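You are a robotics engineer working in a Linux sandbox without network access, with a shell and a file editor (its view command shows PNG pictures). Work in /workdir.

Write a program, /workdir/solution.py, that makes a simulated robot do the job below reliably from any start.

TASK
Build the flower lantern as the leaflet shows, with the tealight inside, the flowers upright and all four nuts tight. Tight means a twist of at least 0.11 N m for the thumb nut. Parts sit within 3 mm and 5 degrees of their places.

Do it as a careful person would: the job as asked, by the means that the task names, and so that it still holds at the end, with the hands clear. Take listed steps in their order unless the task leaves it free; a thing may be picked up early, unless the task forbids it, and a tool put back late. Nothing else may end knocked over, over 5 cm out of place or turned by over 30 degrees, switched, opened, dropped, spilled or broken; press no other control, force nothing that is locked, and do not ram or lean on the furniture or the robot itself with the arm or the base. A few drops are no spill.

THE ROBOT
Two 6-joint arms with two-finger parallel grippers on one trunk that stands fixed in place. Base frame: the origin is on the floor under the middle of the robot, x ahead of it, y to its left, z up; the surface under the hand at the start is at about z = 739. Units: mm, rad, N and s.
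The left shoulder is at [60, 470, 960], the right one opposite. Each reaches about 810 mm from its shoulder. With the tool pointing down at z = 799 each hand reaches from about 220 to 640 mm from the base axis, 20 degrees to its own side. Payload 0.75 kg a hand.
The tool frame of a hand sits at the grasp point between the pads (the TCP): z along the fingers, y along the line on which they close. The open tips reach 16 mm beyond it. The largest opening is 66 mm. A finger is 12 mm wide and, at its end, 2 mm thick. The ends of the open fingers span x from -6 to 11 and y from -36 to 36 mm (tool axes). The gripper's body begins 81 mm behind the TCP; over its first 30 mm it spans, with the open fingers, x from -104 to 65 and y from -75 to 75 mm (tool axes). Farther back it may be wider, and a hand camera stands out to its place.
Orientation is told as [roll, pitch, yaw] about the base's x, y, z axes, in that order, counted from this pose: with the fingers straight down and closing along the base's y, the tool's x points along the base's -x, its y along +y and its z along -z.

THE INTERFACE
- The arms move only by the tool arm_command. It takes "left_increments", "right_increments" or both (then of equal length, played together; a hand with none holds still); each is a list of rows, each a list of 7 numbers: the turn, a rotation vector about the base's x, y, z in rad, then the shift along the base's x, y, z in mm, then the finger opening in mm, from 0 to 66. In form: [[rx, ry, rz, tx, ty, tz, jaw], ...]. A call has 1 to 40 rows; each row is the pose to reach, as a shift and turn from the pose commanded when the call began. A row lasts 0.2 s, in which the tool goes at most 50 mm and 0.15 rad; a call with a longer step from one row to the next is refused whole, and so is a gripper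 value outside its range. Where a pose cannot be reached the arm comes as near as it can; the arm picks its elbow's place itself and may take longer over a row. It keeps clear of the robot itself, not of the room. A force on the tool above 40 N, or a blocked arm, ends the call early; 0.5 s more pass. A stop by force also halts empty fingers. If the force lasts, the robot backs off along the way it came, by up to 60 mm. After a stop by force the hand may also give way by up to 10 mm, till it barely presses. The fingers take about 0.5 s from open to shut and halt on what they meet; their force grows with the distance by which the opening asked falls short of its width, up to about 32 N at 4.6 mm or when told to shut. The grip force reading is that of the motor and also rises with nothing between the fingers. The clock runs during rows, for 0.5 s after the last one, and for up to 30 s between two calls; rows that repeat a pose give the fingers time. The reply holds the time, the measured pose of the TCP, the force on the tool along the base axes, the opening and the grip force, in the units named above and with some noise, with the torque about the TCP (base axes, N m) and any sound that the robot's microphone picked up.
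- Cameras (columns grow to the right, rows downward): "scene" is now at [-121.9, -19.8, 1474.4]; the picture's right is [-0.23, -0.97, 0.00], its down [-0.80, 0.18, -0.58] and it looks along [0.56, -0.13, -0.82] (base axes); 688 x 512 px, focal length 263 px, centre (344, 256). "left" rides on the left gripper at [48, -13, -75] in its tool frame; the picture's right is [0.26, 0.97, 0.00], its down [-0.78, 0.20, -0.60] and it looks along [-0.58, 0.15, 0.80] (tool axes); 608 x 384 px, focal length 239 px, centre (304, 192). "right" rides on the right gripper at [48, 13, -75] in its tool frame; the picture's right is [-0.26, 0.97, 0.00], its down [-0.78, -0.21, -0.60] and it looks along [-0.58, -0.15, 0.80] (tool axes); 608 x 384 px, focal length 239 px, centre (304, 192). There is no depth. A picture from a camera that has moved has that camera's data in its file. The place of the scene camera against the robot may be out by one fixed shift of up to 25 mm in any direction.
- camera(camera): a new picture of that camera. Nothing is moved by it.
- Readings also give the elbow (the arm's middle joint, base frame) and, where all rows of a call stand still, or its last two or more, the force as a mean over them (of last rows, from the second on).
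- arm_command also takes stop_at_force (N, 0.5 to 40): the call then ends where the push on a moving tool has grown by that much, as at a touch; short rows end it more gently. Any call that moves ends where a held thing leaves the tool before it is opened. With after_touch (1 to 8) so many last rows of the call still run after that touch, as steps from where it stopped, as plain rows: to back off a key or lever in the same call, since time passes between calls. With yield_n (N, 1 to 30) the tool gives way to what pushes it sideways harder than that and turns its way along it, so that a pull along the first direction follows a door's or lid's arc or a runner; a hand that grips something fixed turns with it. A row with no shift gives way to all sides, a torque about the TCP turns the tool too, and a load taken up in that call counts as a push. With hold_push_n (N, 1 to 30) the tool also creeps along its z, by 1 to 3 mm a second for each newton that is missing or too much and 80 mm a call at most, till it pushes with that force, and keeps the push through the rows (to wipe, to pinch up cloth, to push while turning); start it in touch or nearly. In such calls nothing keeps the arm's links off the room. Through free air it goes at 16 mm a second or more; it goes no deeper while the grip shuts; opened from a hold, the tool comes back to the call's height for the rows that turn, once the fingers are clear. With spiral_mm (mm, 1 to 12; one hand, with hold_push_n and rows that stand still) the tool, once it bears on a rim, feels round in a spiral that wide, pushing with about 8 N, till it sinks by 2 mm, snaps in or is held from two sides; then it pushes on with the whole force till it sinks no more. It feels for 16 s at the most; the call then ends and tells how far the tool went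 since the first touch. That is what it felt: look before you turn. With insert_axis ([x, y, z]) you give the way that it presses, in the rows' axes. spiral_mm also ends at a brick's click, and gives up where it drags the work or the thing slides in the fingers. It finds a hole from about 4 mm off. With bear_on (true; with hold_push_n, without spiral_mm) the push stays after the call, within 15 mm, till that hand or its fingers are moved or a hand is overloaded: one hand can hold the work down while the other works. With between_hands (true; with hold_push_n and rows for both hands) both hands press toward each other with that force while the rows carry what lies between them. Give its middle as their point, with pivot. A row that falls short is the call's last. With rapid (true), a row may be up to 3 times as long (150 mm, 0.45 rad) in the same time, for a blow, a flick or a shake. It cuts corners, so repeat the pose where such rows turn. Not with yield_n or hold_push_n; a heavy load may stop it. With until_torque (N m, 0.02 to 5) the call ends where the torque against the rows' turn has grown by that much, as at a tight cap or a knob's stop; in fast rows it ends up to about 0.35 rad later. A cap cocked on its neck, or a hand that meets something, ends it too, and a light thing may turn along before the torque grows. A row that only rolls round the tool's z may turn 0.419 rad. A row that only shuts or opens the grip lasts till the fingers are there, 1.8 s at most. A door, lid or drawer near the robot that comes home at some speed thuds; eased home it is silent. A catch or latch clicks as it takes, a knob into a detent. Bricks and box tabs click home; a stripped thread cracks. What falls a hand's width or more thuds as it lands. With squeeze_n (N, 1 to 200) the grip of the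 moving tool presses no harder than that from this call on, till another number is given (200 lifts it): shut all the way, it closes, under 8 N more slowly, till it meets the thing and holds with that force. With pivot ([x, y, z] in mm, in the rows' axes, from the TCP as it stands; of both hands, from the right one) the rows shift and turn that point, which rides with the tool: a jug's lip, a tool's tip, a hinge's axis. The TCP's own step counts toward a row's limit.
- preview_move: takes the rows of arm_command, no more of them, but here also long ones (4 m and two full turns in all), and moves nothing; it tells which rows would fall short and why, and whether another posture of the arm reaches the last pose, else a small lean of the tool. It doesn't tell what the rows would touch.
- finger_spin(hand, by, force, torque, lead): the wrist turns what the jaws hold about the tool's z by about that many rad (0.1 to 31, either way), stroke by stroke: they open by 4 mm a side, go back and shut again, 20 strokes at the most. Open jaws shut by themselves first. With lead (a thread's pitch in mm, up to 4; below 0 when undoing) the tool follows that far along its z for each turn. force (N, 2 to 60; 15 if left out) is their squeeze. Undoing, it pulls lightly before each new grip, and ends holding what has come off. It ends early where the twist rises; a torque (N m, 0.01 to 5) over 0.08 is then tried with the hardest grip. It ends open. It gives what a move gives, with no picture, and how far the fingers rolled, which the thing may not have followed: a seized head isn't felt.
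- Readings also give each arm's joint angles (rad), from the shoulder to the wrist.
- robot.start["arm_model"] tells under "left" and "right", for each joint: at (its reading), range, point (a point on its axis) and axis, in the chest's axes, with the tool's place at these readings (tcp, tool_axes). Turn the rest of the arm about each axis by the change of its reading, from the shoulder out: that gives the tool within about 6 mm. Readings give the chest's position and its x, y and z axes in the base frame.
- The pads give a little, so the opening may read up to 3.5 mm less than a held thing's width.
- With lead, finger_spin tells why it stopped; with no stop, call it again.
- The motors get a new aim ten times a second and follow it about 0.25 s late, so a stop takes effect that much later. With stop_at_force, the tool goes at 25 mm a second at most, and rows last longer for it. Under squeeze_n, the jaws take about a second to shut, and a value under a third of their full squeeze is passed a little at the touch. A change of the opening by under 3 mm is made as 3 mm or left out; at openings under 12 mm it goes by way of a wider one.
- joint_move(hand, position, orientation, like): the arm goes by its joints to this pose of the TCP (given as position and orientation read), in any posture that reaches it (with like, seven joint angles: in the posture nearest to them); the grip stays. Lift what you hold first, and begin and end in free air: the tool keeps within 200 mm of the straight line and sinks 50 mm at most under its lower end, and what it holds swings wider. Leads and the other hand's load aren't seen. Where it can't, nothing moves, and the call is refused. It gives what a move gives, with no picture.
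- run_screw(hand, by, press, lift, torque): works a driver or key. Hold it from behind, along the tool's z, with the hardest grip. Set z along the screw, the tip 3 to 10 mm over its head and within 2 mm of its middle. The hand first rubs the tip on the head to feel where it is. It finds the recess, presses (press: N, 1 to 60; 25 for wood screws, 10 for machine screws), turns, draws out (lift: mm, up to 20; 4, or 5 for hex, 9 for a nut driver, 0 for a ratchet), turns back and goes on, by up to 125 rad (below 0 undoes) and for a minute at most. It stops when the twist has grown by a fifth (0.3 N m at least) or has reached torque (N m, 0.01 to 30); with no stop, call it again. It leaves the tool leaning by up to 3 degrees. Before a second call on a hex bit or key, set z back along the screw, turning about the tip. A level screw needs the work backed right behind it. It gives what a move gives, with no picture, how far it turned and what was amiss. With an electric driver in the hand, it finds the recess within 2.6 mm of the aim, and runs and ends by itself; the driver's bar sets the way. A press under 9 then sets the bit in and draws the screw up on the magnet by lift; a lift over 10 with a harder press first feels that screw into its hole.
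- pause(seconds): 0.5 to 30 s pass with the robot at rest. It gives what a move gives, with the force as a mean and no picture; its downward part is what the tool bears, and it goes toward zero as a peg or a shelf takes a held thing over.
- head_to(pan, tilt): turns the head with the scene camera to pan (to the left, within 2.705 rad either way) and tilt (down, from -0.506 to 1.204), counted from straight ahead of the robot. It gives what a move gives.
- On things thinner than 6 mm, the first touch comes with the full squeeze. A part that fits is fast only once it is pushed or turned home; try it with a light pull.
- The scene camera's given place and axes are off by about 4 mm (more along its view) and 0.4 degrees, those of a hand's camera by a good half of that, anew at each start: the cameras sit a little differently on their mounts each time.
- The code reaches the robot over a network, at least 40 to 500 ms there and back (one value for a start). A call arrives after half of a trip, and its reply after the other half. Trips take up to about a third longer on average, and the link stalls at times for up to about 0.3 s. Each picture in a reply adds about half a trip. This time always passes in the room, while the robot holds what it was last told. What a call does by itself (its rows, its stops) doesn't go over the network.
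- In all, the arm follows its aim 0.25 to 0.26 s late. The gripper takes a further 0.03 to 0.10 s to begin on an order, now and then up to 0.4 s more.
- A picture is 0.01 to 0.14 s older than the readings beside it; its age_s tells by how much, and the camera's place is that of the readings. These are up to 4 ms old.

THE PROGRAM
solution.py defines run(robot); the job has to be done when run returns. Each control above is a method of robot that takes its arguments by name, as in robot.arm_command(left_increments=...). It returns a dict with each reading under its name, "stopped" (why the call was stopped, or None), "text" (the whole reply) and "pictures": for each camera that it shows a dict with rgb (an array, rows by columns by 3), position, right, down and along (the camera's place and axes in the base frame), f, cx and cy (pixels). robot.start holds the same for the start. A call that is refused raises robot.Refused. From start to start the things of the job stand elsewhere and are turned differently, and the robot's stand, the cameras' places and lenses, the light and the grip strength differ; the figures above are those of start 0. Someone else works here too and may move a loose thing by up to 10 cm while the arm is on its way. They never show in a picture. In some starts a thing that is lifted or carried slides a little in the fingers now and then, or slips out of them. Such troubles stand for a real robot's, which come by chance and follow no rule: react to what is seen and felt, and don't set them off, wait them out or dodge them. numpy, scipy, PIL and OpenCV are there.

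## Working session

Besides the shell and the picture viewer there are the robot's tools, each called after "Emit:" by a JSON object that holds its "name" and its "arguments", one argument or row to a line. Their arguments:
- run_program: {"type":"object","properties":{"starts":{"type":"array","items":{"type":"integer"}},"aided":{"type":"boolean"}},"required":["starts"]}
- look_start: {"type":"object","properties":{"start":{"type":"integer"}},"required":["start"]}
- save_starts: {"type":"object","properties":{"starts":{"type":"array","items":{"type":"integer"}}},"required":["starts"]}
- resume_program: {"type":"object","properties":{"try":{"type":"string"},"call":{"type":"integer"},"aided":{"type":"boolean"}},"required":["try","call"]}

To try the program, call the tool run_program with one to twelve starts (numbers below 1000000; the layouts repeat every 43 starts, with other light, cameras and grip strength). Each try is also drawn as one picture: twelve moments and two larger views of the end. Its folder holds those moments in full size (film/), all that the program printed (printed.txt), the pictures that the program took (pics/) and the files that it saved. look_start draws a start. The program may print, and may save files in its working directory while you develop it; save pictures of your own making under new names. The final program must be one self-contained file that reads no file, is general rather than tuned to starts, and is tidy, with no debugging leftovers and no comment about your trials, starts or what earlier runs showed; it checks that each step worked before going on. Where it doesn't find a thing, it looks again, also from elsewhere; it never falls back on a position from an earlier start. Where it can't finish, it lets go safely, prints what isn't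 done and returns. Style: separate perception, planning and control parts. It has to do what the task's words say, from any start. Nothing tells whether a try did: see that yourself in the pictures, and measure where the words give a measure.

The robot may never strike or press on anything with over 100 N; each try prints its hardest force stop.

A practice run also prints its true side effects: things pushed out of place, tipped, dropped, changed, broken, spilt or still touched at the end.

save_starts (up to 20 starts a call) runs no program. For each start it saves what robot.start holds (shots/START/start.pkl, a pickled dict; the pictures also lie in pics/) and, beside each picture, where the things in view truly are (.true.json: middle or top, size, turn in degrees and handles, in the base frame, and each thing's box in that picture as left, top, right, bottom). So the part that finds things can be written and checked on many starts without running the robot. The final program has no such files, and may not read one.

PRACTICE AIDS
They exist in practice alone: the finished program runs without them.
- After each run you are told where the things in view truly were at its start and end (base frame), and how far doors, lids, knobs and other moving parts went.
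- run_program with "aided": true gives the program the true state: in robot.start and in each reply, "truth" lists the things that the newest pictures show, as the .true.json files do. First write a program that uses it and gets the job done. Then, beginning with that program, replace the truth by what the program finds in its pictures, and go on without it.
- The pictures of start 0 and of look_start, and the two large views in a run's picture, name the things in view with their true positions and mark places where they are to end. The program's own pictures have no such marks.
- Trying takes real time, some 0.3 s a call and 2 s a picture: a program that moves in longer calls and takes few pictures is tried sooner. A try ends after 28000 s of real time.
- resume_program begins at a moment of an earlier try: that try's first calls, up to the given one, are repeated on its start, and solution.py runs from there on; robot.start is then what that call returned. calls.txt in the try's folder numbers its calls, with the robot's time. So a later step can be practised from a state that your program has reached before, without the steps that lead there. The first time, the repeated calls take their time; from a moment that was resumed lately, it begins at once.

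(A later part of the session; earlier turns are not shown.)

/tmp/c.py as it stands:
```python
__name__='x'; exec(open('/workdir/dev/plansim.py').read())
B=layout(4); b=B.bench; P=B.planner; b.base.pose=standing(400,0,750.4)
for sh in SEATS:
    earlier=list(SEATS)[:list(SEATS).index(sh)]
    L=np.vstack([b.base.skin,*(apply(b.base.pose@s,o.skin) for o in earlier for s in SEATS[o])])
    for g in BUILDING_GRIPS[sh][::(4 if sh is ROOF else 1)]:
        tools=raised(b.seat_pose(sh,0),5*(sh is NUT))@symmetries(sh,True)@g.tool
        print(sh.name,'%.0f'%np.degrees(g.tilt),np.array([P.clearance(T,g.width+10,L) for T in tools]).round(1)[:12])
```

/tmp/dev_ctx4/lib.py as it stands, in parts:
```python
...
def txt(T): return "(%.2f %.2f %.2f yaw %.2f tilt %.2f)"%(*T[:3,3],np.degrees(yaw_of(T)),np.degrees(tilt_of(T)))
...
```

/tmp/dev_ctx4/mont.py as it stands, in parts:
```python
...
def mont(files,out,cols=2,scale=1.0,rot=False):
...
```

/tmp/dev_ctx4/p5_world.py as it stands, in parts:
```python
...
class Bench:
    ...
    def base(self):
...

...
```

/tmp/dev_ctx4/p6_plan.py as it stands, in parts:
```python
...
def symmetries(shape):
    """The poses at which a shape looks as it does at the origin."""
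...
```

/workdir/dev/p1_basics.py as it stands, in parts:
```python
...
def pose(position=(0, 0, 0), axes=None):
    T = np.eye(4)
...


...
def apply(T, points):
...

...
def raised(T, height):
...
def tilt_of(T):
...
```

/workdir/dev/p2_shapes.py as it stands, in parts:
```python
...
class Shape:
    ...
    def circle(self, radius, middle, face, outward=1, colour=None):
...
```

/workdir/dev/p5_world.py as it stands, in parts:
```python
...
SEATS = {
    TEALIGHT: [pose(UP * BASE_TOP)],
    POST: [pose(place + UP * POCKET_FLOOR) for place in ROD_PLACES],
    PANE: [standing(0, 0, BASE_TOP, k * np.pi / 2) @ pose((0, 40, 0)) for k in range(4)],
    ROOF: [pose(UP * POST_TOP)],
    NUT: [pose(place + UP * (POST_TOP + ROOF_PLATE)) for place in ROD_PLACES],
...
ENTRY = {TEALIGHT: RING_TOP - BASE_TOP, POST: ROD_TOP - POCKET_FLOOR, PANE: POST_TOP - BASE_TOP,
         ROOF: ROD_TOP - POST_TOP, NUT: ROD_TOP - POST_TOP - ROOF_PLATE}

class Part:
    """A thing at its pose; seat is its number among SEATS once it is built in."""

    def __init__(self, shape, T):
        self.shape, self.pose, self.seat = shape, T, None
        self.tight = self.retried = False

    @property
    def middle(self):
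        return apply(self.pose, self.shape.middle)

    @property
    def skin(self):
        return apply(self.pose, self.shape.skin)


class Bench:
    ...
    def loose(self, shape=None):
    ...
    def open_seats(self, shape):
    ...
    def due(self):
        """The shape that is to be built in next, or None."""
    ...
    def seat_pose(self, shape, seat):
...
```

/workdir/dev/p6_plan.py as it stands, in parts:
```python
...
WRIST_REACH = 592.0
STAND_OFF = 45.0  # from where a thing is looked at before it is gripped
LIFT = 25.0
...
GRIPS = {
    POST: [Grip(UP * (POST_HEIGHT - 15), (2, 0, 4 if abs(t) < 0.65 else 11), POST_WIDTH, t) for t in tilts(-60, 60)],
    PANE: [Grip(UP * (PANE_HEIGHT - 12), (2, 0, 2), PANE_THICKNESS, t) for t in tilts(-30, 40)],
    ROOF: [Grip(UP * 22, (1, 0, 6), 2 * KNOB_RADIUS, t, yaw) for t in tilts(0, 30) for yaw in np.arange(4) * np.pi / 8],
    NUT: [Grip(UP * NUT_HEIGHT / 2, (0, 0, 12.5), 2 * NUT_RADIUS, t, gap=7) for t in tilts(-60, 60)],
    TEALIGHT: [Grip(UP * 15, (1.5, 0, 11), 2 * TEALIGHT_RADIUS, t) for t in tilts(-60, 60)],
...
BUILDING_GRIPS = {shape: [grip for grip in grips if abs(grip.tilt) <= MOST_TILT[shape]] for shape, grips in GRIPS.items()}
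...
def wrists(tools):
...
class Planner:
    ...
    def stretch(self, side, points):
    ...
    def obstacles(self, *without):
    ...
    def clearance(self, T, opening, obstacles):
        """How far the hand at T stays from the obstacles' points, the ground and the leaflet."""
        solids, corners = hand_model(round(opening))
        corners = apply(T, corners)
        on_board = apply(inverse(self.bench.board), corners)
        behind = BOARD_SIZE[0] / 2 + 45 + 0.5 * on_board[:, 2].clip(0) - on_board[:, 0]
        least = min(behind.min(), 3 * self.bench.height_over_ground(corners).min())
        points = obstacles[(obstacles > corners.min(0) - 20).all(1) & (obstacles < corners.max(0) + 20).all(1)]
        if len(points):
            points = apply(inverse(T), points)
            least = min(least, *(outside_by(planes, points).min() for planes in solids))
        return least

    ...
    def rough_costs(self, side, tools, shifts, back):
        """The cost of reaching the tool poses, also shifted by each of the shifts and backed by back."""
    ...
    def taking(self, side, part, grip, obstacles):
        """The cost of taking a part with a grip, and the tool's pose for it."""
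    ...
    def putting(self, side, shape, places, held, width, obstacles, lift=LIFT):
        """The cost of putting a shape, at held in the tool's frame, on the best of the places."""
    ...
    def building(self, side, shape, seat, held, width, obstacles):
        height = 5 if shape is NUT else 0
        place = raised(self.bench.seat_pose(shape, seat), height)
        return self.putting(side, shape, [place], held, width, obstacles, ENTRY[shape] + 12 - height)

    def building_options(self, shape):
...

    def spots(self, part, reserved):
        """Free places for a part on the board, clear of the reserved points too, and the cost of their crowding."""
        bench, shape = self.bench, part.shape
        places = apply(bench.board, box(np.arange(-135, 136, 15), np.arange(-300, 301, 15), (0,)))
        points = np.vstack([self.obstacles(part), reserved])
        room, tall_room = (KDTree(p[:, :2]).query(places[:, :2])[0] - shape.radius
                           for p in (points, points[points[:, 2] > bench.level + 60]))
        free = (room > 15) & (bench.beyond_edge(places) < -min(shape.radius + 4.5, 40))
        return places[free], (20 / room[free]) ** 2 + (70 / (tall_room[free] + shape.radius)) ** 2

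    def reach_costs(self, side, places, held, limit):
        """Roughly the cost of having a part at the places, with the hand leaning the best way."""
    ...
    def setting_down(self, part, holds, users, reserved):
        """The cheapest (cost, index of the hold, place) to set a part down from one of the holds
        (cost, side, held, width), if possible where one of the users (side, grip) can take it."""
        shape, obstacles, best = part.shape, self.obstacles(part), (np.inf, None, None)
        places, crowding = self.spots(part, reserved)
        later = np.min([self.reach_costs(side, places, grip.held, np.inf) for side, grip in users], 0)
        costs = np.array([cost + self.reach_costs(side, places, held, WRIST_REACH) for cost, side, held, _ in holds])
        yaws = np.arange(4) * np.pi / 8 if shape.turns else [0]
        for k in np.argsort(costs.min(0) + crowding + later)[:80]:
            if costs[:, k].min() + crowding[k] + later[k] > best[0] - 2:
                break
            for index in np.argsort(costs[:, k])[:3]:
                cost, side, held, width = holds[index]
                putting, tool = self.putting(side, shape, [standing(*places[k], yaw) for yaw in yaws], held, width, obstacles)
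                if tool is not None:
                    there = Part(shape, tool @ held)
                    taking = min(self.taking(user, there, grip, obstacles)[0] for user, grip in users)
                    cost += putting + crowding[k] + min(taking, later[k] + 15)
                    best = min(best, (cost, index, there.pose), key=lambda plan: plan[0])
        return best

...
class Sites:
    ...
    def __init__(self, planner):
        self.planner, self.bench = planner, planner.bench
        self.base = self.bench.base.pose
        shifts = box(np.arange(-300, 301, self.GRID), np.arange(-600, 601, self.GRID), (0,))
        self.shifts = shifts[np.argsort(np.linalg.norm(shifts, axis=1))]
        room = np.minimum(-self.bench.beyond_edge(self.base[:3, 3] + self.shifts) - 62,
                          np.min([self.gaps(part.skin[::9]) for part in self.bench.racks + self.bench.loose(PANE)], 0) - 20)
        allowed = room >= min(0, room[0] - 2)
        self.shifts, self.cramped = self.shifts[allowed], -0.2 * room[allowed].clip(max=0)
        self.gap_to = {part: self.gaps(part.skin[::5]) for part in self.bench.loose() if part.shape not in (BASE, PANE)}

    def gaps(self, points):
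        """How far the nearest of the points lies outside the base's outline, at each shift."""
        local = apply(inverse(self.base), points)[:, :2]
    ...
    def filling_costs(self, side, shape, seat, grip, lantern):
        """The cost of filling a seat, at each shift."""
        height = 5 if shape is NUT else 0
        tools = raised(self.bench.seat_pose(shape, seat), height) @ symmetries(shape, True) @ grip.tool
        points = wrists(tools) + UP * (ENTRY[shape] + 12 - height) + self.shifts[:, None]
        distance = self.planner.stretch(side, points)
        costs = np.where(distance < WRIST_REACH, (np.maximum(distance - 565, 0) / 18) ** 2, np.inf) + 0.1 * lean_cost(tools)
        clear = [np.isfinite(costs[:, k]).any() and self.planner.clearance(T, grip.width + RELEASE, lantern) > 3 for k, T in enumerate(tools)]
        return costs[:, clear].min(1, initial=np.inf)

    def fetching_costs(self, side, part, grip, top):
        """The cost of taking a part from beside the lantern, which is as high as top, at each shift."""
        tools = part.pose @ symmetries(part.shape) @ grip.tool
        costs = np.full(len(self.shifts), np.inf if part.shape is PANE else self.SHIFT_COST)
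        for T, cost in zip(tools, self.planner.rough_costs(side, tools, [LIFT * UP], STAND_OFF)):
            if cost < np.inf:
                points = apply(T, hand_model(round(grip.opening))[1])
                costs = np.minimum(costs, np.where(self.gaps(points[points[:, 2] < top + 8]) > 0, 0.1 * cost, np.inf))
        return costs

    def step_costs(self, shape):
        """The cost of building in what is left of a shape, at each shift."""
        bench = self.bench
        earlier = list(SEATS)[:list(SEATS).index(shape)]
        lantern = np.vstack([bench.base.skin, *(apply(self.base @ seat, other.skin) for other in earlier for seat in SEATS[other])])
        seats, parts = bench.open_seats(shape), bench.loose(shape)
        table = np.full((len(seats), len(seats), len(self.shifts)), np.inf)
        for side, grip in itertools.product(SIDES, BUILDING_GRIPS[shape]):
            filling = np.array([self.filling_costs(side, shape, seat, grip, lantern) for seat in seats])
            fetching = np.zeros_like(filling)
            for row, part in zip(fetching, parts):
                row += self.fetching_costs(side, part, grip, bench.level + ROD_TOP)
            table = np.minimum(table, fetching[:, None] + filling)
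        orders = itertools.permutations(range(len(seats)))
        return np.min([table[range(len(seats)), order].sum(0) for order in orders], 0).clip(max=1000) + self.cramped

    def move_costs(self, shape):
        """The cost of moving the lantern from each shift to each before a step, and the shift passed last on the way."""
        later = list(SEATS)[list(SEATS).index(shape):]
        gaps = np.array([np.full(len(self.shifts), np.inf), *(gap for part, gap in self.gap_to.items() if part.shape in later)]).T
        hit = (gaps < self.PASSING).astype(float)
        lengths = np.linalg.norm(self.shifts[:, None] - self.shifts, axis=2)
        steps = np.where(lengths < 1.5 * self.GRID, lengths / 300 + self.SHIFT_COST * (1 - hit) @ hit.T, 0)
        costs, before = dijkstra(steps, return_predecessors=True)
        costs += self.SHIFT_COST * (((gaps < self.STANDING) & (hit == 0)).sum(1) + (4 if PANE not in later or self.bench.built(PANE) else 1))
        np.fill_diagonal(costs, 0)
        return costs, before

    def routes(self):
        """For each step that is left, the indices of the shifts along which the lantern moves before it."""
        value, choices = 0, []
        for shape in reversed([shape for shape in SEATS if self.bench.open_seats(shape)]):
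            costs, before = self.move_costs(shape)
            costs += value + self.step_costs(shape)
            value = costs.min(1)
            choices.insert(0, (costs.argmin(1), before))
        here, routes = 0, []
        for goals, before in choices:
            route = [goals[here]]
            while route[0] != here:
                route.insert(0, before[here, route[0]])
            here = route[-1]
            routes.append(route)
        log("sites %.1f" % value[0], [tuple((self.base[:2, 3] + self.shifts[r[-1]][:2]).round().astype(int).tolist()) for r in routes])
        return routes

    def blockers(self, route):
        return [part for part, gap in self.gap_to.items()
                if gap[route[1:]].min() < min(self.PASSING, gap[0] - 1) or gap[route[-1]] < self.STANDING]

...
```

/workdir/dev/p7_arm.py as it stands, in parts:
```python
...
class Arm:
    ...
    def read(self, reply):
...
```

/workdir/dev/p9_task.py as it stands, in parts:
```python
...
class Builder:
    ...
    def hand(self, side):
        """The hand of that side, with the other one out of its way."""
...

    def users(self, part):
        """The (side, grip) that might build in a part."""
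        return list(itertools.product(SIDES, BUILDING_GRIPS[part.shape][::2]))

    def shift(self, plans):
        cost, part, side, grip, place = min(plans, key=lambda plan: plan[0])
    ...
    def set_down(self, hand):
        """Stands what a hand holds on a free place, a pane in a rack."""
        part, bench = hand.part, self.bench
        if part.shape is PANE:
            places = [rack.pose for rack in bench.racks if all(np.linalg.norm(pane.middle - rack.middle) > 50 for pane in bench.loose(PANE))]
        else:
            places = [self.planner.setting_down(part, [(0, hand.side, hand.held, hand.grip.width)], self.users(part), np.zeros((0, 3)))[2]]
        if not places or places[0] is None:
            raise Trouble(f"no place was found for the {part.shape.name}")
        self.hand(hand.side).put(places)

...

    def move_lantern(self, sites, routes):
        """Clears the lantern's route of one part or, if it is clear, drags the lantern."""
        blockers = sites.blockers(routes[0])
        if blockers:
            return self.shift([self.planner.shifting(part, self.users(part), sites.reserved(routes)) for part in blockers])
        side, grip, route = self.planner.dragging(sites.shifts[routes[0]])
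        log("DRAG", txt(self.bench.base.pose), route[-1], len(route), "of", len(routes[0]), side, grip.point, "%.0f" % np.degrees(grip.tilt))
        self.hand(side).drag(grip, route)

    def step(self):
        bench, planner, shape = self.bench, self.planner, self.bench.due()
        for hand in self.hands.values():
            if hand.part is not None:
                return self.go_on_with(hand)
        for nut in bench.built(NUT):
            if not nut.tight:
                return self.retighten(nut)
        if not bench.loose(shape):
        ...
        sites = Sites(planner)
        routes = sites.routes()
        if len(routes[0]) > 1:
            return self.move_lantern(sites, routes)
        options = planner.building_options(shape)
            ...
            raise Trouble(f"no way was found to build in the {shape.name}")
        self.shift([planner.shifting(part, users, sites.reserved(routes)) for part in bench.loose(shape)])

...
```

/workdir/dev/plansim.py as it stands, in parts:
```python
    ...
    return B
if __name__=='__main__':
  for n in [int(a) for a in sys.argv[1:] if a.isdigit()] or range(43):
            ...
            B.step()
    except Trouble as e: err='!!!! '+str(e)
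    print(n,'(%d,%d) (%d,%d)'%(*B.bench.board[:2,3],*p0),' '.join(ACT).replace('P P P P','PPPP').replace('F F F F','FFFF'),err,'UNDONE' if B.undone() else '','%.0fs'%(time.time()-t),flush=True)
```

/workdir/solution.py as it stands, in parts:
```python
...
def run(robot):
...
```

```bash
cd /workdir; export OMP_NUM_THREADS=1 OPENBLAS_NUM_THREADS=1; cat > dev/sub.py <<'E'
def sub(f,a,b):
    f='/workdir/dev/'+f; s=open(f).read(); assert s.count(a)>=1,(f,a); open(f,'w').write(s.replace(a,b))
E
python3 - <<'E'
exec(open('/workdir/dev/sub.py').read())
sub('p6_plan.py','''        height = 5 if shape is NUT else 0
        place = raised(self.bench.seat_pose(shape, seat), height)
        return self.putting(side, shape, [place], held, width, obstacles, ENTRY[shape] + 12 - height)''','''        """The cost of filling a seat, and the tool's pose just over it."""
        return self.putting(side, shape, [raised(self.bench.seat_pose(shape, seat), 5)], held, width, obstacles, ENTRY[shape] + 7)''')
sub('p6_plan.py','''        height = 5 if shape is NUT else 0
        tools = raised(self.bench.seat_pose(shape, seat), height) @ symmetries(shape, True) @ grip.tool
        points = wrists(tools) + UP * (ENTRY[shape] + 12 - height) + self.shifts[:, None]
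        distance = self.planner.stretch(side, points)''','''        tools = raised(self.bench.seat_pose(shape, seat), 5) @ symmetries(shape, True) @ grip.tool
        distance = self.planner.stretch(side, wrists(tools) + UP * (ENTRY[shape] + 7) + self.shifts[:, None])''')
E
sed -i 's/5\*(sh is NUT)/5/' /tmp/c.py; python3 /tmp/c.py | head -3;  python3 dev/plansim.py -v 4 2>&1 | tail -50 | cut -c1-180
```

```text
tealight -5 [ 2.3 -1.3  3.8  5.1  3.8 -1.3  2.6 -1.3  3.8  5.1  3.8 -1.3]
tealight 0 [ 4.9 -1.3  4.   4.   4.  -1.3  4.6 -1.3  4.   4.   4.  -1.3]
tealight 5 [ 4.9 -1.3 -0.6 -0.8 -0.7 -1.3  5.3 -1.3 -0.7 -0.8 -0.6 -1.3]
    sites 24.4 [(445, 57), (445, 57), (445, -143), (445, -143), (445, -143)]
    SHIFT roof (404.00 41.00 750.40 yaw 169.00 tilt 0.00) -> (420.00 250.00 750.40 yaw -67.50 tilt 0.00) left 5 1.8
    sites 22.8 [(445, 57), (445, 57), (445, -123), (445, -123), (445, -123)]
    DRAG (565.00 -43.00 750.40 yaw -90.00 tilt 0.00) [-120.  100.    0.] 7 of 7 right [ 40. -40.  65.] 20
    sites 20.8 [(446, 57), (446, 57), (446, -143), (446, -143), (446, -143)]
    SHIFT tealight (428.06 -152.01 750.75 yaw 170.00 tilt 0.00) -> (555.00 10.00 750.40 yaw -105.00 tilt 0.00) right -40 47.7
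    sites 20.8 [(446, 57), (446, 57), (446, -143), (446, -143), (446, -143)]
    SHIFT tealight (553.94 8.10 750.40 yaw -105.00 tilt 0.00) -> (555.00 10.00 750.40 yaw 60.00 tilt 0.00) right 40 58.6
    sites 20.8 [(446, 57), (446, 57), (446, -143), (446, -143), (446, -143)]
    SHIFT tealight (554.07 10.06 750.40 yaw 60.00 tilt 0.00) -> (555.00 10.00 750.40 yaw 60.00 tilt 0.00) right 40 56.4
    sites 20.8 [(446, 57), (446, 57), (446, -143), (446, -143), (446, -143)]
4 (525,-20) (565,-43) l:roo(5,5) r:DRAG(446,57) r:tea(40,-40) r:tea(40,40) r:tea(40,40) !!!! no way was found to move the tealight UNDONE 20s
```

```bash
cd /workdir; export OMP_NUM_THREADS=1 OPENBLAS_NUM_THREADS=1; python3 - <<'E'
exec(open('/workdir/dev/sub.py').read())
sub('p6_plan.py','''        """The cost of filling a seat, and the tool's pose just over it."""
        return self.putting(side, shape, [raised(self.bench.seat_pose(shape, seat), 5)], held, width, obstacles, ENTRY[shape] + 7)''','''        """The cost of filling a seat, and the tool's pose there."""
        return self.putting(side, shape, [self.bench.seat_pose(shape, seat)], held, width, obstacles, ENTRY[shape] + 12)''')
sub('p6_plan.py','''raised(self.bench.seat_pose(shape, seat), 5) @ symmetries(shape, True) @ grip.tool
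        distance = self.planner.stretch(side, wrists(tools) + UP * (ENTRY[shape] + 7)''','''self.bench.seat_pose(shape, seat) @ symmetries(shape, True) @ grip.tool
        distance = self.planner.stretch(side, wrists(tools) + UP * (ENTRY[shape] + 12)''')
sub('p6_plan.py','(obstacles > corners.min(0) - 20).all(1)','(obstacles > corners.min(0) - [20, 20, 0.5]).all(1)')
sub('p6_plan.py','''    def spots(self, part, reserved):
        """Free places for a part on the board, clear of the reserved points too, and the cost of their crowding."""
        bench, shape = self.bench, part.shape
''','''    def spots(self, shape, points):
        """Places for a shape on the board that are clear of the points, and the cost of their crowding."""
        bench = self.bench
''')
sub('p6_plan.py','''        points = np.vstack([self.obstacles(part), reserved])
        room, tall_room = (KDTree(p[:, :2]).query(places[:, :2])[0] - shape.radius
''','''        room, tall_room = (KDTree(p[:, :2]).query(places[:, :2], distance_upper_bound=200)[0] - shape.radius
''')
sub('p6_plan.py','places, crowding = self.spots(part, reserved)','places, crowding = self.spots(shape, np.vstack([obstacles, reserved]))')
sub('p6_plan.py','''        costs = np.full(len(self.shifts), np.inf if part.shape is PANE else self.SHIFT_COST)
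        for T, cost''','''        costs = np.full(len(self.shifts), np.inf)
        for T, cost''')
sub('p6_plan.py','''    def step_costs(self, shape):''','''    def relay_costs(self, side, part):
        """The cost of shifting a part to where a hand can take it to build it in, at each shift."""
        planner, shape = self.planner, part.shape
        staying = [other for other in self.gap_to if other is not part and other.shape in steps_from(shape)] + self.bench.racks
        places, costs = planner.spots(shape, np.vstack([other.skin[::5] for other in staying] or [np.zeros((0, 3))]))
        takes = [planner.reach_costs(taker, places, grip.held, WRIST_REACH - 8) for taker in SIDES for grip in GRIPS[shape][::2]
                 if planner.rough_costs(taker, part.pose @ symmetries(shape) @ grip.tool, [LIFT * UP], STAND_OFF).min() < np.inf]
        costs = costs + np.min(takes or [np.full(len(places), np.inf)], 0)
        costs += np.min([planner.reach_costs(side, places, grip.held, WRIST_REACH - 8) for grip in BUILDING_GRIPS[shape]], 0)
        away = (places - self.base[:3, 3] - self.shifts[:, None]) @ self.base[:3, :2]
        clear = abs(away).max(2) - BASE_SIDE / 2 > max(70, shape.radius + 20)
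        return self.SHIFT_COST + np.where(clear, 0.3 * costs, np.inf).min(1, initial=40)

    def step_costs(self, shape):''')
sub('p6_plan.py','''        earlier = list(SEATS)[:list(SEATS).index(shape)]
''','''        earlier = [other for other in SEATS if other not in steps_from(shape)]
''')
sub('p6_plan.py','''        for side, grip in itertools.product(SIDES, BUILDING_GRIPS[shape]):
            filling = np.array([self.filling_costs(side, shape, seat, grip, lantern) for seat in seats])
            fetching = np.zeros_like(filling)
            for row, part in zip(fetching, parts):
                row += self.fetching_costs(side, part, grip, bench.level + ROD_TOP)
            table = np.minimum(table, fetching[:, None] + filling)
''','''        for side in SIDES:
            relays = [np.inf if shape is PANE else self.relay_costs(side, part) for part in parts]
            for grip in BUILDING_GRIPS[shape]:
                filling = np.array([self.filling_costs(side, shape, seat, grip, lantern) for seat in seats])
                fetching = np.zeros_like(filling)
                for row, part, relay in zip(fetching, parts, relays):
                    row += np.minimum(relay, self.fetching_costs(side, part, grip))
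                table = np.minimum(table, fetching[:, None] + filling)
''')
sub('p6_plan.py','''    def fetching_costs(self, side, part, grip, top):
        """The cost of taking a part from beside the lantern, which is as high as top, at each shift."""
        tools = part.pose @ symmetries(part.shape) @ grip.tool
''','''    def fetching_costs(self, side, part, grip):
        """The cost of taking a part from beside the lantern, at each shift."""
        tools = part.pose @ symmetries(part.shape, tilt_of(part.pose) < 1) @ grip.tool
''')
sub('p6_plan.py','points[:, 2] < top + 8]','points[:, 2] < self.bench.level + ROD_TOP + 8]')
sub('p6_plan.py','''        later = list(SEATS)[list(SEATS).index(shape):]
''','''        later = steps_from(shape)
''')
sub('p5_world.py','''

class Part:''','''

def steps_from(shape):
    return list(SEATS)[list(SEATS).index(shape):]


class Part:''')
sub('p6_plan.py','''        """For each step that is left, the indices of the shifts along which the lantern moves before it."""
        value, choices = 0, []
        for shape in reversed([shape for shape in SEATS if self.bench.open_seats(shape)]):''','''        """For each shape that is left, the indices of the shifts along which the lantern moves before it is built in."""
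        value, choices = 0, []
        for shape in reversed(steps_from(self.bench.due())):''')
sub('p6_plan.py','''choices.insert(0, (costs.argmin(1), before))
        here, routes = 0, []
        for goals, before in choices:''','''choices.insert(0, (shape, costs.argmin(1), before))
        here, routes = 0, {}
        for shape, goals, before in choices:''')
sub('p6_plan.py','''            here = route[-1]
            routes.append(route)
''','''            here, routes[shape] = route[-1], route
''')
sub('p6_plan.py','for r in routes])','for r in routes.values()])')
sub('p6_plan.py','''        self.gap_to = {part: self.gaps(part.skin[::5]) for part in self.bench.loose() if part.shape not in (BASE, PANE)}
''','''        self.gap_to = {part: self.gaps(part.skin[::5]) for part in self.bench.loose() if part.shape not in (BASE, PANE)}
        self.routes = self.plan()
        self.next_route = self.routes[self.bench.due()]
''')
sub('p6_plan.py','    def routes(self):','    def plan(self):')
s=open('/workdir/dev/p6_plan.py').read(); s=s[:s.index('    def blockers(self, route):')]+'''    def blockers(self):
        """The loose parts that are in the way of the next move."""
        route = self.next_route
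        return [part for part, gap in self.gap_to.items()
                if gap[route[1:]].min() < min(self.PASSING, gap[0] - 1) or gap[route[-1]] < self.STANDING]

    def users(self, shape):
        """The (side, grip) that are likely to build in a shape."""
        place = self.base[:3, 3] + self.shifts[self.routes[shape][-1]]
        distances = {side: self.planner.stretch(side, place) for side in SIDES}
        return [(side, grip) for side in SIDES if distances[side] < min(distances.values()) + 40 for grip in BUILDING_GRIPS[shape][::2]]

    def reserved(self, shape):
        """Points that mark the room which the lantern needs until a shape is built in."""
        routes = [route for other, route in self.routes.items() if shape in steps_from(other)]
        outline = apply(self.base, box(*[np.linspace(-BASE_SIDE / 2, BASE_SIDE / 2, 7)] * 2, (0,)))
        standing_room = self.base[:3, 3] + 1.6 * (outline - self.base[:3, 3])
        return np.vstack([*(outline + self.shifts[k] for route in routes for k in route),
                          *(standing_room + self.shifts[route[-1]] for route in routes if len(route) > 1),
                          outline + self.shifts[routes[-1][-1]] + UP * ROD_TOP])
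'''
open('/workdir/dev/p6_plan.py','w').write(s)
sub('p9_task.py','''    def users(self, part):
        """The (side, grip) that might build in a part."""
        return list(itertools.product(SIDES, BUILDING_GRIPS[part.shape][::2]))

''','')
sub('p9_task.py','''            places = [self.planner.setting_down(part, [(0, hand.side, hand.held, hand.grip.width)], self.users(part), np.zeros((0, 3)))[2]]''','''            hold = 0, hand.side, hand.held, hand.grip.width
            places = [self.planner.setting_down(part, [hold], [(hand.side, hand.grip)], np.zeros((0, 3)))[2]]''')
sub('p9_task.py','''    def move_lantern(self, sites, routes):''','''    def move_lantern(self, sites):''')
sub('p9_task.py','sites.blockers(routes[0])','sites.blockers()')
sub('p9_task.py','self.users(part), sites.reserved(routes))','sites.users(part.shape), sites.reserved(part.shape))')
sub('p9_task.py','sites.shifts[routes[0]]','sites.shifts[sites.next_route]')
sub('p9_task.py','len(routes[0]), side','len(sites.next_route), side')
sub('p9_task.py','''        routes = sites.routes()
        if len(routes[0]) > 1:
            return self.move_lantern(sites, routes)''','''        if len(sites.next_route) > 1:
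            return self.move_lantern(sites)''')
sub('p9_task.py','users, sites.reserved(routes))','users, sites.reserved(shape))')
E
python3 dev/plansim.py -v 4 2>&1 | tail -50 | cut -c1-180
```

```text
    sites 25.4 [(445, -23), (445, 57), (445, -143), (445, -143), (445, -143)]
    SHIFT roof (404.00 41.00 750.40 yaw 169.00 tilt 0.00) -> (420.00 250.00 750.40 yaw -67.50 tilt 0.00) left 5 58.5
    sites 24.0 [(445, -23), (445, 57), (445, -123), (445, -123), (445, -123)]
    DRAG (565.00 -43.00 750.40 yaw -90.00 tilt 0.00) [-120.   20.    0.] 7 of 7 right [ 40. -40.  65.] 20
    sites 22.2 [(446, -23), (446, 57), (446, -143), (446, -143), (446, -143)]
    BUILD tealight (428.06 -152.01 750.75 yaw 170.00 tilt 0.00) seat 0 right 5
    sites 19.8 [(446, 56), (446, -124), (446, -124), (446, -124)]
    DRAG (445.58 -24.06 750.40 yaw -88.50 tilt 0.00) [ 0. 80.  0.] 5 of 5 left [-40. -40.  65.] 10
    sites 15.9 [(443, 54), (443, -126), (443, -126), (443, -126)]
    BUILD post (625.00 255.00 750.40 yaw -90.00 tilt 0.00) seat 0 left 30
    sites 15.6 [(443, 56), (443, -124), (443, -124), (443, -124)]
    BUILD post (550.00 255.00 750.40 yaw -90.00 tilt 0.00) seat 1 left 15
    sites 15.4 [(442, 55), (442, -125), (442, -125), (442, -125)]
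    BUILD post (550.00 183.00 750.40 yaw -90.00 tilt 0.00) seat 3 left 15
    sites 15.4 [(442, 55), (442, -125), (442, -125), (442, -125)]
    BUILD post (625.00 183.00 750.40 yaw -90.00 tilt 0.00) seat 2 left 25
    sites 15.3 [(443, -123), (443, -123), (443, -123)]
    SHIFT nut (521.00 -183.00 750.25 yaw 65.00 tilt 0.00) -> (435.00 -320.00 750.40 yaw 15.00 tilt 0.00) right 0 3.9
    sites 9.3 [(443, -123), (443, -123), (443, -123)]
    DRAG (442.84 56.96 750.40 yaw -86.40 tilt 0.00) [   0. -180.    0.] 10 of 10 right [ 40. -40.  85.] 20
    sites 7.7 [(446, -139), (446, -139), (446, -139)]
    DRAG (445.75 -119.12 750.40 yaw -88.48 tilt 0.00) [  0. -20.   0.] 2 of 2 right [ 40. -40.  85.] 0
    sites 4.7 [(446, -138), (446, -138), (446, -138)]
    BUILD pane (595.00 -308.00 750.40 yaw 0.00 tilt 0.00) seat 0 right 10
    sites 4.5 [(445, -138), (445, -138), (445, -138)]
    BUILD pane (595.00 -252.00 750.40 yaw 0.00 tilt 0.00) seat 1 right 10
    sites 4.5 [(445, -139), (445, -139), (445, -139)]
    BUILD pane (595.00 -196.00 750.40 yaw 0.00 tilt 0.00) seat 2 right 15
    sites 4.4 [(445, -138), (445, -138), (445, -138)]
    BUILD pane (595.00 -140.00 750.40 yaw 0.00 tilt 0.00) seat 3 right 20
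    sites 4.2 [(444, -137), (444, -137)]
    SHIFT roof (420.19 249.80 750.40 yaw -67.50 tilt 0.00) -> (420.00 25.00 750.40 yaw -90.00 tilt 0.00) left 5 20.9
    sites 1.0 [(444, -137), (444, -137)]
    BUILD roof (419.43 23.36 750.40 yaw -90.00 tilt 0.00) seat 0 right 15
    sites 0.8 [(443, -136)]
    BUILD nut (435.40 -320.47 750.40 yaw 15.00 tilt 0.00) seat 1 right 0
    sites 0.0 [(442, -132)]
    BUILD nut (460.00 -289.00 750.25 yaw -116.00 tilt 0.00) seat 2 right 0
    sites 0.0 [(443, -134)]
    BUILD nut (396.00 -321.00 750.25 yaw 150.00 tilt 0.00) seat 0 right 0
    sites 0.0 [(442, -137)]
    SHIFT nut (385.00 -257.00 750.25 yaw 7.00 tilt 0.00) -> (450.00 -320.00 750.40 yaw 15.00 tilt 0.00) right -10 3.7
    sites 0.0 [(442, -137)]
    BUILD nut (446.62 -319.42 750.40 yaw 15.00 tilt 0.00) seat 3 right 0
4 (525,-20) (565,-43) l:roo(5,5) r:DRAG(446,-22) T l:DRAG(443,54) PPPP r:nut(0,0) r:DRAG(445,-119) r:DRAG(445,-137) FFFF l:roo(5,5) R N N N r:nut(10,-10) N   19s
```

```bash
cd /workdir; export OMP_NUM_THREADS=1 OPENBLAS_NUM_THREADS=1; python3 - <<'E'
exec(open('/workdir/dev/sub.py').read())
sub('p6_plan.py','''        self.gap_to = {''','''        self.margin = 7.0 * self.shifts.any(1)  # a move doesn't end exactly where it should
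        self.gap_to = {''')
sub('p6_plan.py','''ROD_TOP + 8]) > 0, 0.1''','''ROD_TOP + 8]) > self.margin - 4, 0.1''')
sub('p6_plan.py','''> max(70, shape.radius + 20)''','''> max(65, shape.radius + 15) + self.margin[:, None]''')
sub('p6_plan.py','''np.where(distance < WRIST_REACH, (np.maximum(distance - 565, 0)''','''np.where(distance + self.margin[:, None] < WRIST_REACH, (np.maximum(distance - 565, 0)''')
E
(python3 dev/plansim.py $(seq 0 21) > /tmp/a.txt 2>&1 &  python3 dev/plansim.py $(seq 22 42) > /tmp/b.txt 2>&1; wait); cat /tmp/a.txt /tmp/b.txt | sed 's/DRAG/D/g; s/nut/n/g; s/N N/NN/g; s/N N/NN/g'| cut -c1-250
```

```text
0 (375,-120) (366,-72) T PPPP FFFF R NNN r:n(20,-20) N   12s
1 (475,-20) (424,1)  !!!! no way was found to move the tealight UNDONE 6s
2 (425,-20) (462,-32) r:D(343,-9) r:tea(11,-30) T PPPP r:D(343,-46) FFFF R NNNN   16s
3 (375,-20) (307,-18) l:tea(20,20) T PPPP FFFF R NNN r:n(1,-30) N   16s
4 (525,-20) (565,-43) l:roo(5,5) r:D(443,-23) T l:D(441,54) PPPP r:n(0,0) r:n(0,0) r:D(441,-145) FFFF l:roo(10,10) R NNNN   23s
5 (475,-20) (501,-24) r:n(0,0) l:roo(0,0) l:D(399,34) T PPPP r:n(0,0) r:D(401,-103) FFFF R NNNN   16s
6 (475,80) (525,80)  !!!! no way was found to move the roof UNDONE 1s
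7 (425,30) (454,101) T PPPP l:roo(0,0) l:D(355,-17) FFFF R NNN !!!! no way was found to move the n UNDONE 14s
8 (475,80) (525,80) l:pos(0,0) !!!! no way was found to move the roof UNDONE 2s
9 (475,-20) (525,-20) l:roo(0,0) l:D(443,62) !!!! no way was found to move the tealight UNDONE 6s
10 (475,80) (510,63)  !!!! no way was found to move the roof UNDONE 1s
11 (475,-70) (525,-70) l:roo(0,0) r:D(404,10) l:tea(28,50) T PPPP r:n(0,0) r:n(0,0) r:D(398,-93) FFFF R NNNN   20s
12 (475,30) (451,27) r:tea(10,10) T PPPP r:n(0,0) r:n(0,0) r:D(391,-91) FFFF R NN r:n(30,-30) N !!!! no way was found to move the n UNDONE 28s
13 (525,-70) (575,-70) r:n(0,0) !!!! no way was found to move the roof UNDONE 3s
14 (425,30) (369,18) T PPPP r:D(346,-38) FFFF R NNN l:n(40,-40) N   18s
15 (375,-70) (425,-70) l:roo(0,0) r:D(304,-13) T PPPP FFFF R NNN !!!! no way was found to move the n UNDONE 20s
16 (425,30) (357,-24) T PPPP FFFF R NNN l:n(40,-40) N   17s
17 (475,-20) (494,-40) r:D(392,41) T PPPP r:n(0,0) r:D(393,-97) FFFF R NNNN   12s
18 (425,30) (475,30) r:n(0,0) l:D(351,-8) T PPPP FFFF R NNN r:n(30,-30) N   18s
19 (425,-70) (435,-98) r:D(354,5) T PPPP FFFF R NNN l:n(40,-40) N   12s
20 (425,-20) (427,-33) r:n(17,-30) r:D(343,-53) T PPPP FFFF R NNNN   11s
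21 (375,-20) (425,-20) r:n(0,0) r:n(0,0) r:D(303,-39) T PPPP FFFF R NNNN   17s
22 (425,-70) (475,-70) l:tea(0,0) !!!! no way was found to move the roof UNDONE 4s
23 (375,-20) (425,-20) l:D(306,20) r:tea(13,-30) T PPPP FFFF R NN !!!! no way was found to move the n UNDONE 25s
24 (425,30) (460,-2) l:n(0,0) r:D(337,-20) l:tea(8,-30) T PPPP FFFF R NN r:n(10,-10) N r:n(30,-30) N   22s
25 (475,80) (526,44) l:pos(0,0) !!!! no way was found to move the roof UNDONE 3s
26 (425,30) (475,30)  !!!! no way was found to move the n UNDONE 9s
27 (425,30) (475,30) r:n(0,0) !!!! no way was found to move the n UNDONE 19s
28 (475,30) (525,30) r:n(0,0) l:D(404,32) !!!! no way was found to move the tealight UNDONE 7s
29 (475,80) (525,80) l:roo(0,0) l:D(444,163) T PPPP !!!! no way was found to build in the pane UNDONE 7s
30 (475,-20) (469,-30) T r:D(384,6) PPPP r:n(17,-30) r:D(382,-96) FFFF R NNN r:n(20,-20) N   13s
31 (475,-70) (503,-81) T !!!! no way was found to move the roof UNDONE 2s
32 (425,-20) (475,-20) l:roo(10,10) r:D(357,-23) T PPPP FFFF R NNN r:n(30,-30) N   18s
33 (375,-20) (358,-49) r:D(301,-10) T PPPP FFFF R NNN l:n(20,-20) N   11s
34 (475,-20) (525,-20) l:n(10,10) !!!! no way was found to move the roof UNDONE 3s
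35 (425,30) (478,129)  !!!! no way was found to move the tealight UNDONE 13s
36 (475,-20) (525,-20) l:roo(0,0) l:D(408,60) T PPPP r:n(0,0) r:D(388,-102) FFFF R NN r:n(10,-10) N r:n(20,-20) N   24s
37 (475,80) (502,82) T l:D(462,164) PPPP !!!! no way was found to build in the pane UNDONE 7s
38 (425,-70) (446,-92) l:tea(20,20) T r:n(0,0) r:D(343,-48) PPPP FFFF R NNNN   14s
39 (375,-20) (425,-20) T r:D(309,-19) PPPP FFFF R NNNN   10s
40 (425,30) (475,30) l:n(0,0) l:D(357,-10) T PPPP FFFF R NNN !!!! no way was found to move the n UNDONE 20s
41 (425,30) (475,30) r:n(0,0) l:D(354,-13) l:tea(28,50) T PPPP FFFF R NNN r:n(30,-30) N   20s
42 (475,-70) (513,-101)  !!!! no way was found to move the roof UNDONE 1s
```

```bash
cd /workdir; export OMP_NUM_THREADS=1 OPENBLAS_NUM_THREADS=1; python3 - <<'E'
exec(open('/workdir/dev/sub.py').read())
sub('plansim.py','''    except Trouble as e: err='!!!! '+str(e)
''','''    except Trouble as e:
        err='!!!! '+str(e); P=B.planner
        for p in B.bench.loose():
            if str(e).endswith(p.shape.name):
                o=P.obstacles(p); ok=lambda o:[(s[0],round(np.degrees(g.tilt))) for s in SIDES for g in GRIPS[p.shape] if P.taking(s,p,g,o)[0]<np.inf]
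                rough=[(s[0],round(np.degrees(g.tilt))) for s in SIDES for g in GRIPS[p.shape] if P.rough_costs(s,p.pose@symmetries(p.shape)@g.tool,[LIFT*UP],STAND_OFF).min()<np.inf]
                err+='\\n      %s takes %d alone %d rough %s'%(txt(p.pose),len(ok(o)),len(ok(o[:1]+1000)),rough[:1]+rough[-1:])
        if '-m' in sys.argv: MAPS.append(drawmap(B.bench,str(n)))
''')
sub('plansim.py','''if __name__=='__main__':''','''MAPS=[]
def drawmap(b,text):
    im=np.full((300,480,3),255,np.uint8); f=lambda p:np.int32(np.c_[240-(p[:,1]-b.board[1,3])*0.6,150-(p[:,0]-b.board[0,3])*0.6])
    cv2.polylines(im,[f(apply(b.board,np.array([[150,320,0],[-150,320,0],[-150,-320,0],[150,-320,0]])))],True,(0,0,0))
    for p in b.parts+b.racks: cv2.fillConvexPoly(im,cv2.convexHull(f(p.skin)),{BASE:(0,80,160),ROOF:(0,160,0),NUT:(0,200,255),PANE:(255,0,255),TEALIGHT:(200,200,0)}.get(p.shape,(90,90,90)))
    for s in (1,-1): cv2.circle(im,tuple(map(int,f(np.array([[60,470*s,0]]))[0])),int(585*.6),(255,0,0))
    cv2.putText(im,text,(4,16),0,0.6,(0,0,255),2); return im
if __name__=='__main__':''')
open('/workdir/dev/plansim.py','a').write('''  if MAPS: mont(MAPS,'/tmp/map%s.png'%sys.argv[-1],4)
''')
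E
(python3 dev/plansim.py -m 1 6 7 8 9 10 12 13 15 22 23 > /tmp/a.txt 2>&1 &  python3 dev/plansim.py -m 25 26 27 28 29 31 34 35 37 40 42 > /tmp/b.txt 2>&1; wait); cat /tmp/a.txt /tmp/b.txt | sed 's/DRAG/D/g; s/nut/n/g; s/N N/NN/g; s/N N/NN/g; s/ .*!!!! no way was found to//; s/UNDONE.*//; s/\.00//g'| cut -c1-250; python3 -c "
import cv2,numpy as np; cv2.imwrite('/tmp/run.png',cv2.resize(np.vstack([cv2.imread('/tmp/map23.png'),cv2.imread('/tmp/map42.png')]),None,fx=.8,fy=.8,interpolation=cv2.INTER_AREA))"
```

```text
1 move the tealight
      (626.84 153 750.80 yaw 0 tilt 28) takes 0 alone 4 rough [('l', -60), ('l', 60)] 
6 move the roof
      (374 100 750.40 yaw -61 tilt 0) takes 38 alone 38 rough [('l', 0), ('r', 30)] 
7 move the n
      (579.54 140 747.41 yaw 0 tilt 37) takes 4 alone 4 rough [('l', -60), ('l', 60)] 
8 move the roof
      (381 320 750.40 yaw -128 tilt 0) takes 28 alone 28 rough [('l', 0), ('l', 30)] 
9 move the tealight
      (605.05 104.96 751.75 yaw 139 tilt 0) takes 0 alone 9 rough [('l', -60), ('l', 60)] 
10 move the roof
      (382 294 750.40 yaw 12 tilt 0) takes 28 alone 28 rough [('l', 0), ('l', 30)] 
12 move the n
      (318.12 -298.39 748 yaw -63 tilt 90) takes 2 alone 2 rough [('r', -60), ('r', 60)] 
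13 move the roof
      (421 90 750.40 yaw 39 tilt 0) takes 33 alone 33 rough [('l', 0), ('r', 30)] 
15 move the n
      (422.43 -414.21 748 yaw -155 tilt 90) takes 5 alone 5 rough [('r', -60), ('r', 60)] 
22 move the roof
      (314 27 750.40 yaw 4 tilt 0) takes 56 alone 56 rough [('l', 0), ('r', 30)] 
23 move the n
      (543.75 -251.90 751 yaw -89 tilt 90) takes 4 alone 4 rough [('r', -60), ('r', 60)]
      (543.72 -296.40 751 yaw -84 tilt 90) takes 0 alone 0 rough [('r', -60), ('r', 60)] 
25 move the roof
      (406 280 750.40 yaw -82 tilt 0) takes 28 alone 28 rough [('l', 0), ('l', 30)] 
26 move the n
      (290 -256 750.25 yaw -63 tilt 0) takes 9 alone 9 rough [('l', -60), ('r', 60)]
      (452 -296.15 745.73 yaw 0 tilt 42) takes 14 alone 17 rough [('r', -60), ('r', 60)]
      (302 -209 750.25 yaw 127 tilt 0) takes 9 alone 9 rough [('l', -60), ('r', 60)]
      (525 0 750.40 yaw 0 tilt 0) takes 0 alone 4 rough [('l', -60), ('r', 60)] 
27 move the n
      (454 -61 750.25 yaw 111 tilt 0) takes 0 alone 11 rough [('l', -60), ('r', 60)]
      (290.96 -269.84 750.40 yaw 45 tilt 0) takes 9 alone 9 rough [('r', -60), ('r', 60)]
      (400 -187 750.25 yaw -166 tilt 0) takes 9 alone 9 rough [('l', -60), ('r', 60)]
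      (314 -167 750.25 yaw -50 tilt 0) takes 11 alone 11 rough [('l', -60), ('r', 60)] 
28 move the tealight
      (625.58 -105 751.94 yaw 0 tilt 29) takes 0 alone 2 rough [('r', -60), ('r', 60)] 
29 build in the pane
      (545 -40 750.40 yaw 0 tilt 0) takes 3 alone 3 rough [('r', -30), ('r', 40)]
      (545 -96 750.40 yaw 0 tilt 0) takes 8 alone 8 rough [('r', -30), ('r', 40)]
      (545 -152 750.40 yaw 0 tilt 0) takes 12 alone 12 rough [('r', -30), ('r', 40)]
      (545 -208 750.40 yaw 0 tilt 0) takes 12 alone 12 rough [('r', -30), ('r', 40)] 
31 move the roof
      (382 123 750.40 yaw 41 tilt 0) takes 32 alone 32 rough [('l', 0), ('r', 30)] 
34 move the roof
      (390 43 750.40 yaw -2 tilt 0) takes 48 alone 48 rough [('l', 0), ('r', 30)] 
35 move the tealight
      (576.84 -48 750.80 yaw 0 tilt 28) takes 0 alone 4 rough [('r', -60), ('r', 60)] 
37 build in the pane
      (545 -40 750.40 yaw 0 tilt 0) takes 3 alone 3 rough [('r', -30), ('r', 40)]
      (545 -96 750.40 yaw 0 tilt 0) takes 8 alone 8 rough [('r', -30), ('r', 40)]
      (545 -152 750.40 yaw 0 tilt 0) takes 12 alone 12 rough [('r', -30), ('r', 40)]
      (545 -208 750.40 yaw 0 tilt 0) takes 12 alone 12 rough [('r', -30), ('r', 40)] 
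40 move the n
      (278.85 -302.67 748 yaw 22 tilt 90) takes 5 alone 5 rough [('r', -60), ('r', 60)] 
42 move the roof
      (350 -1 750.40 yaw 87 tilt 0) takes 56 alone 56 rough [('l', 0), ('r', 30)] 
```

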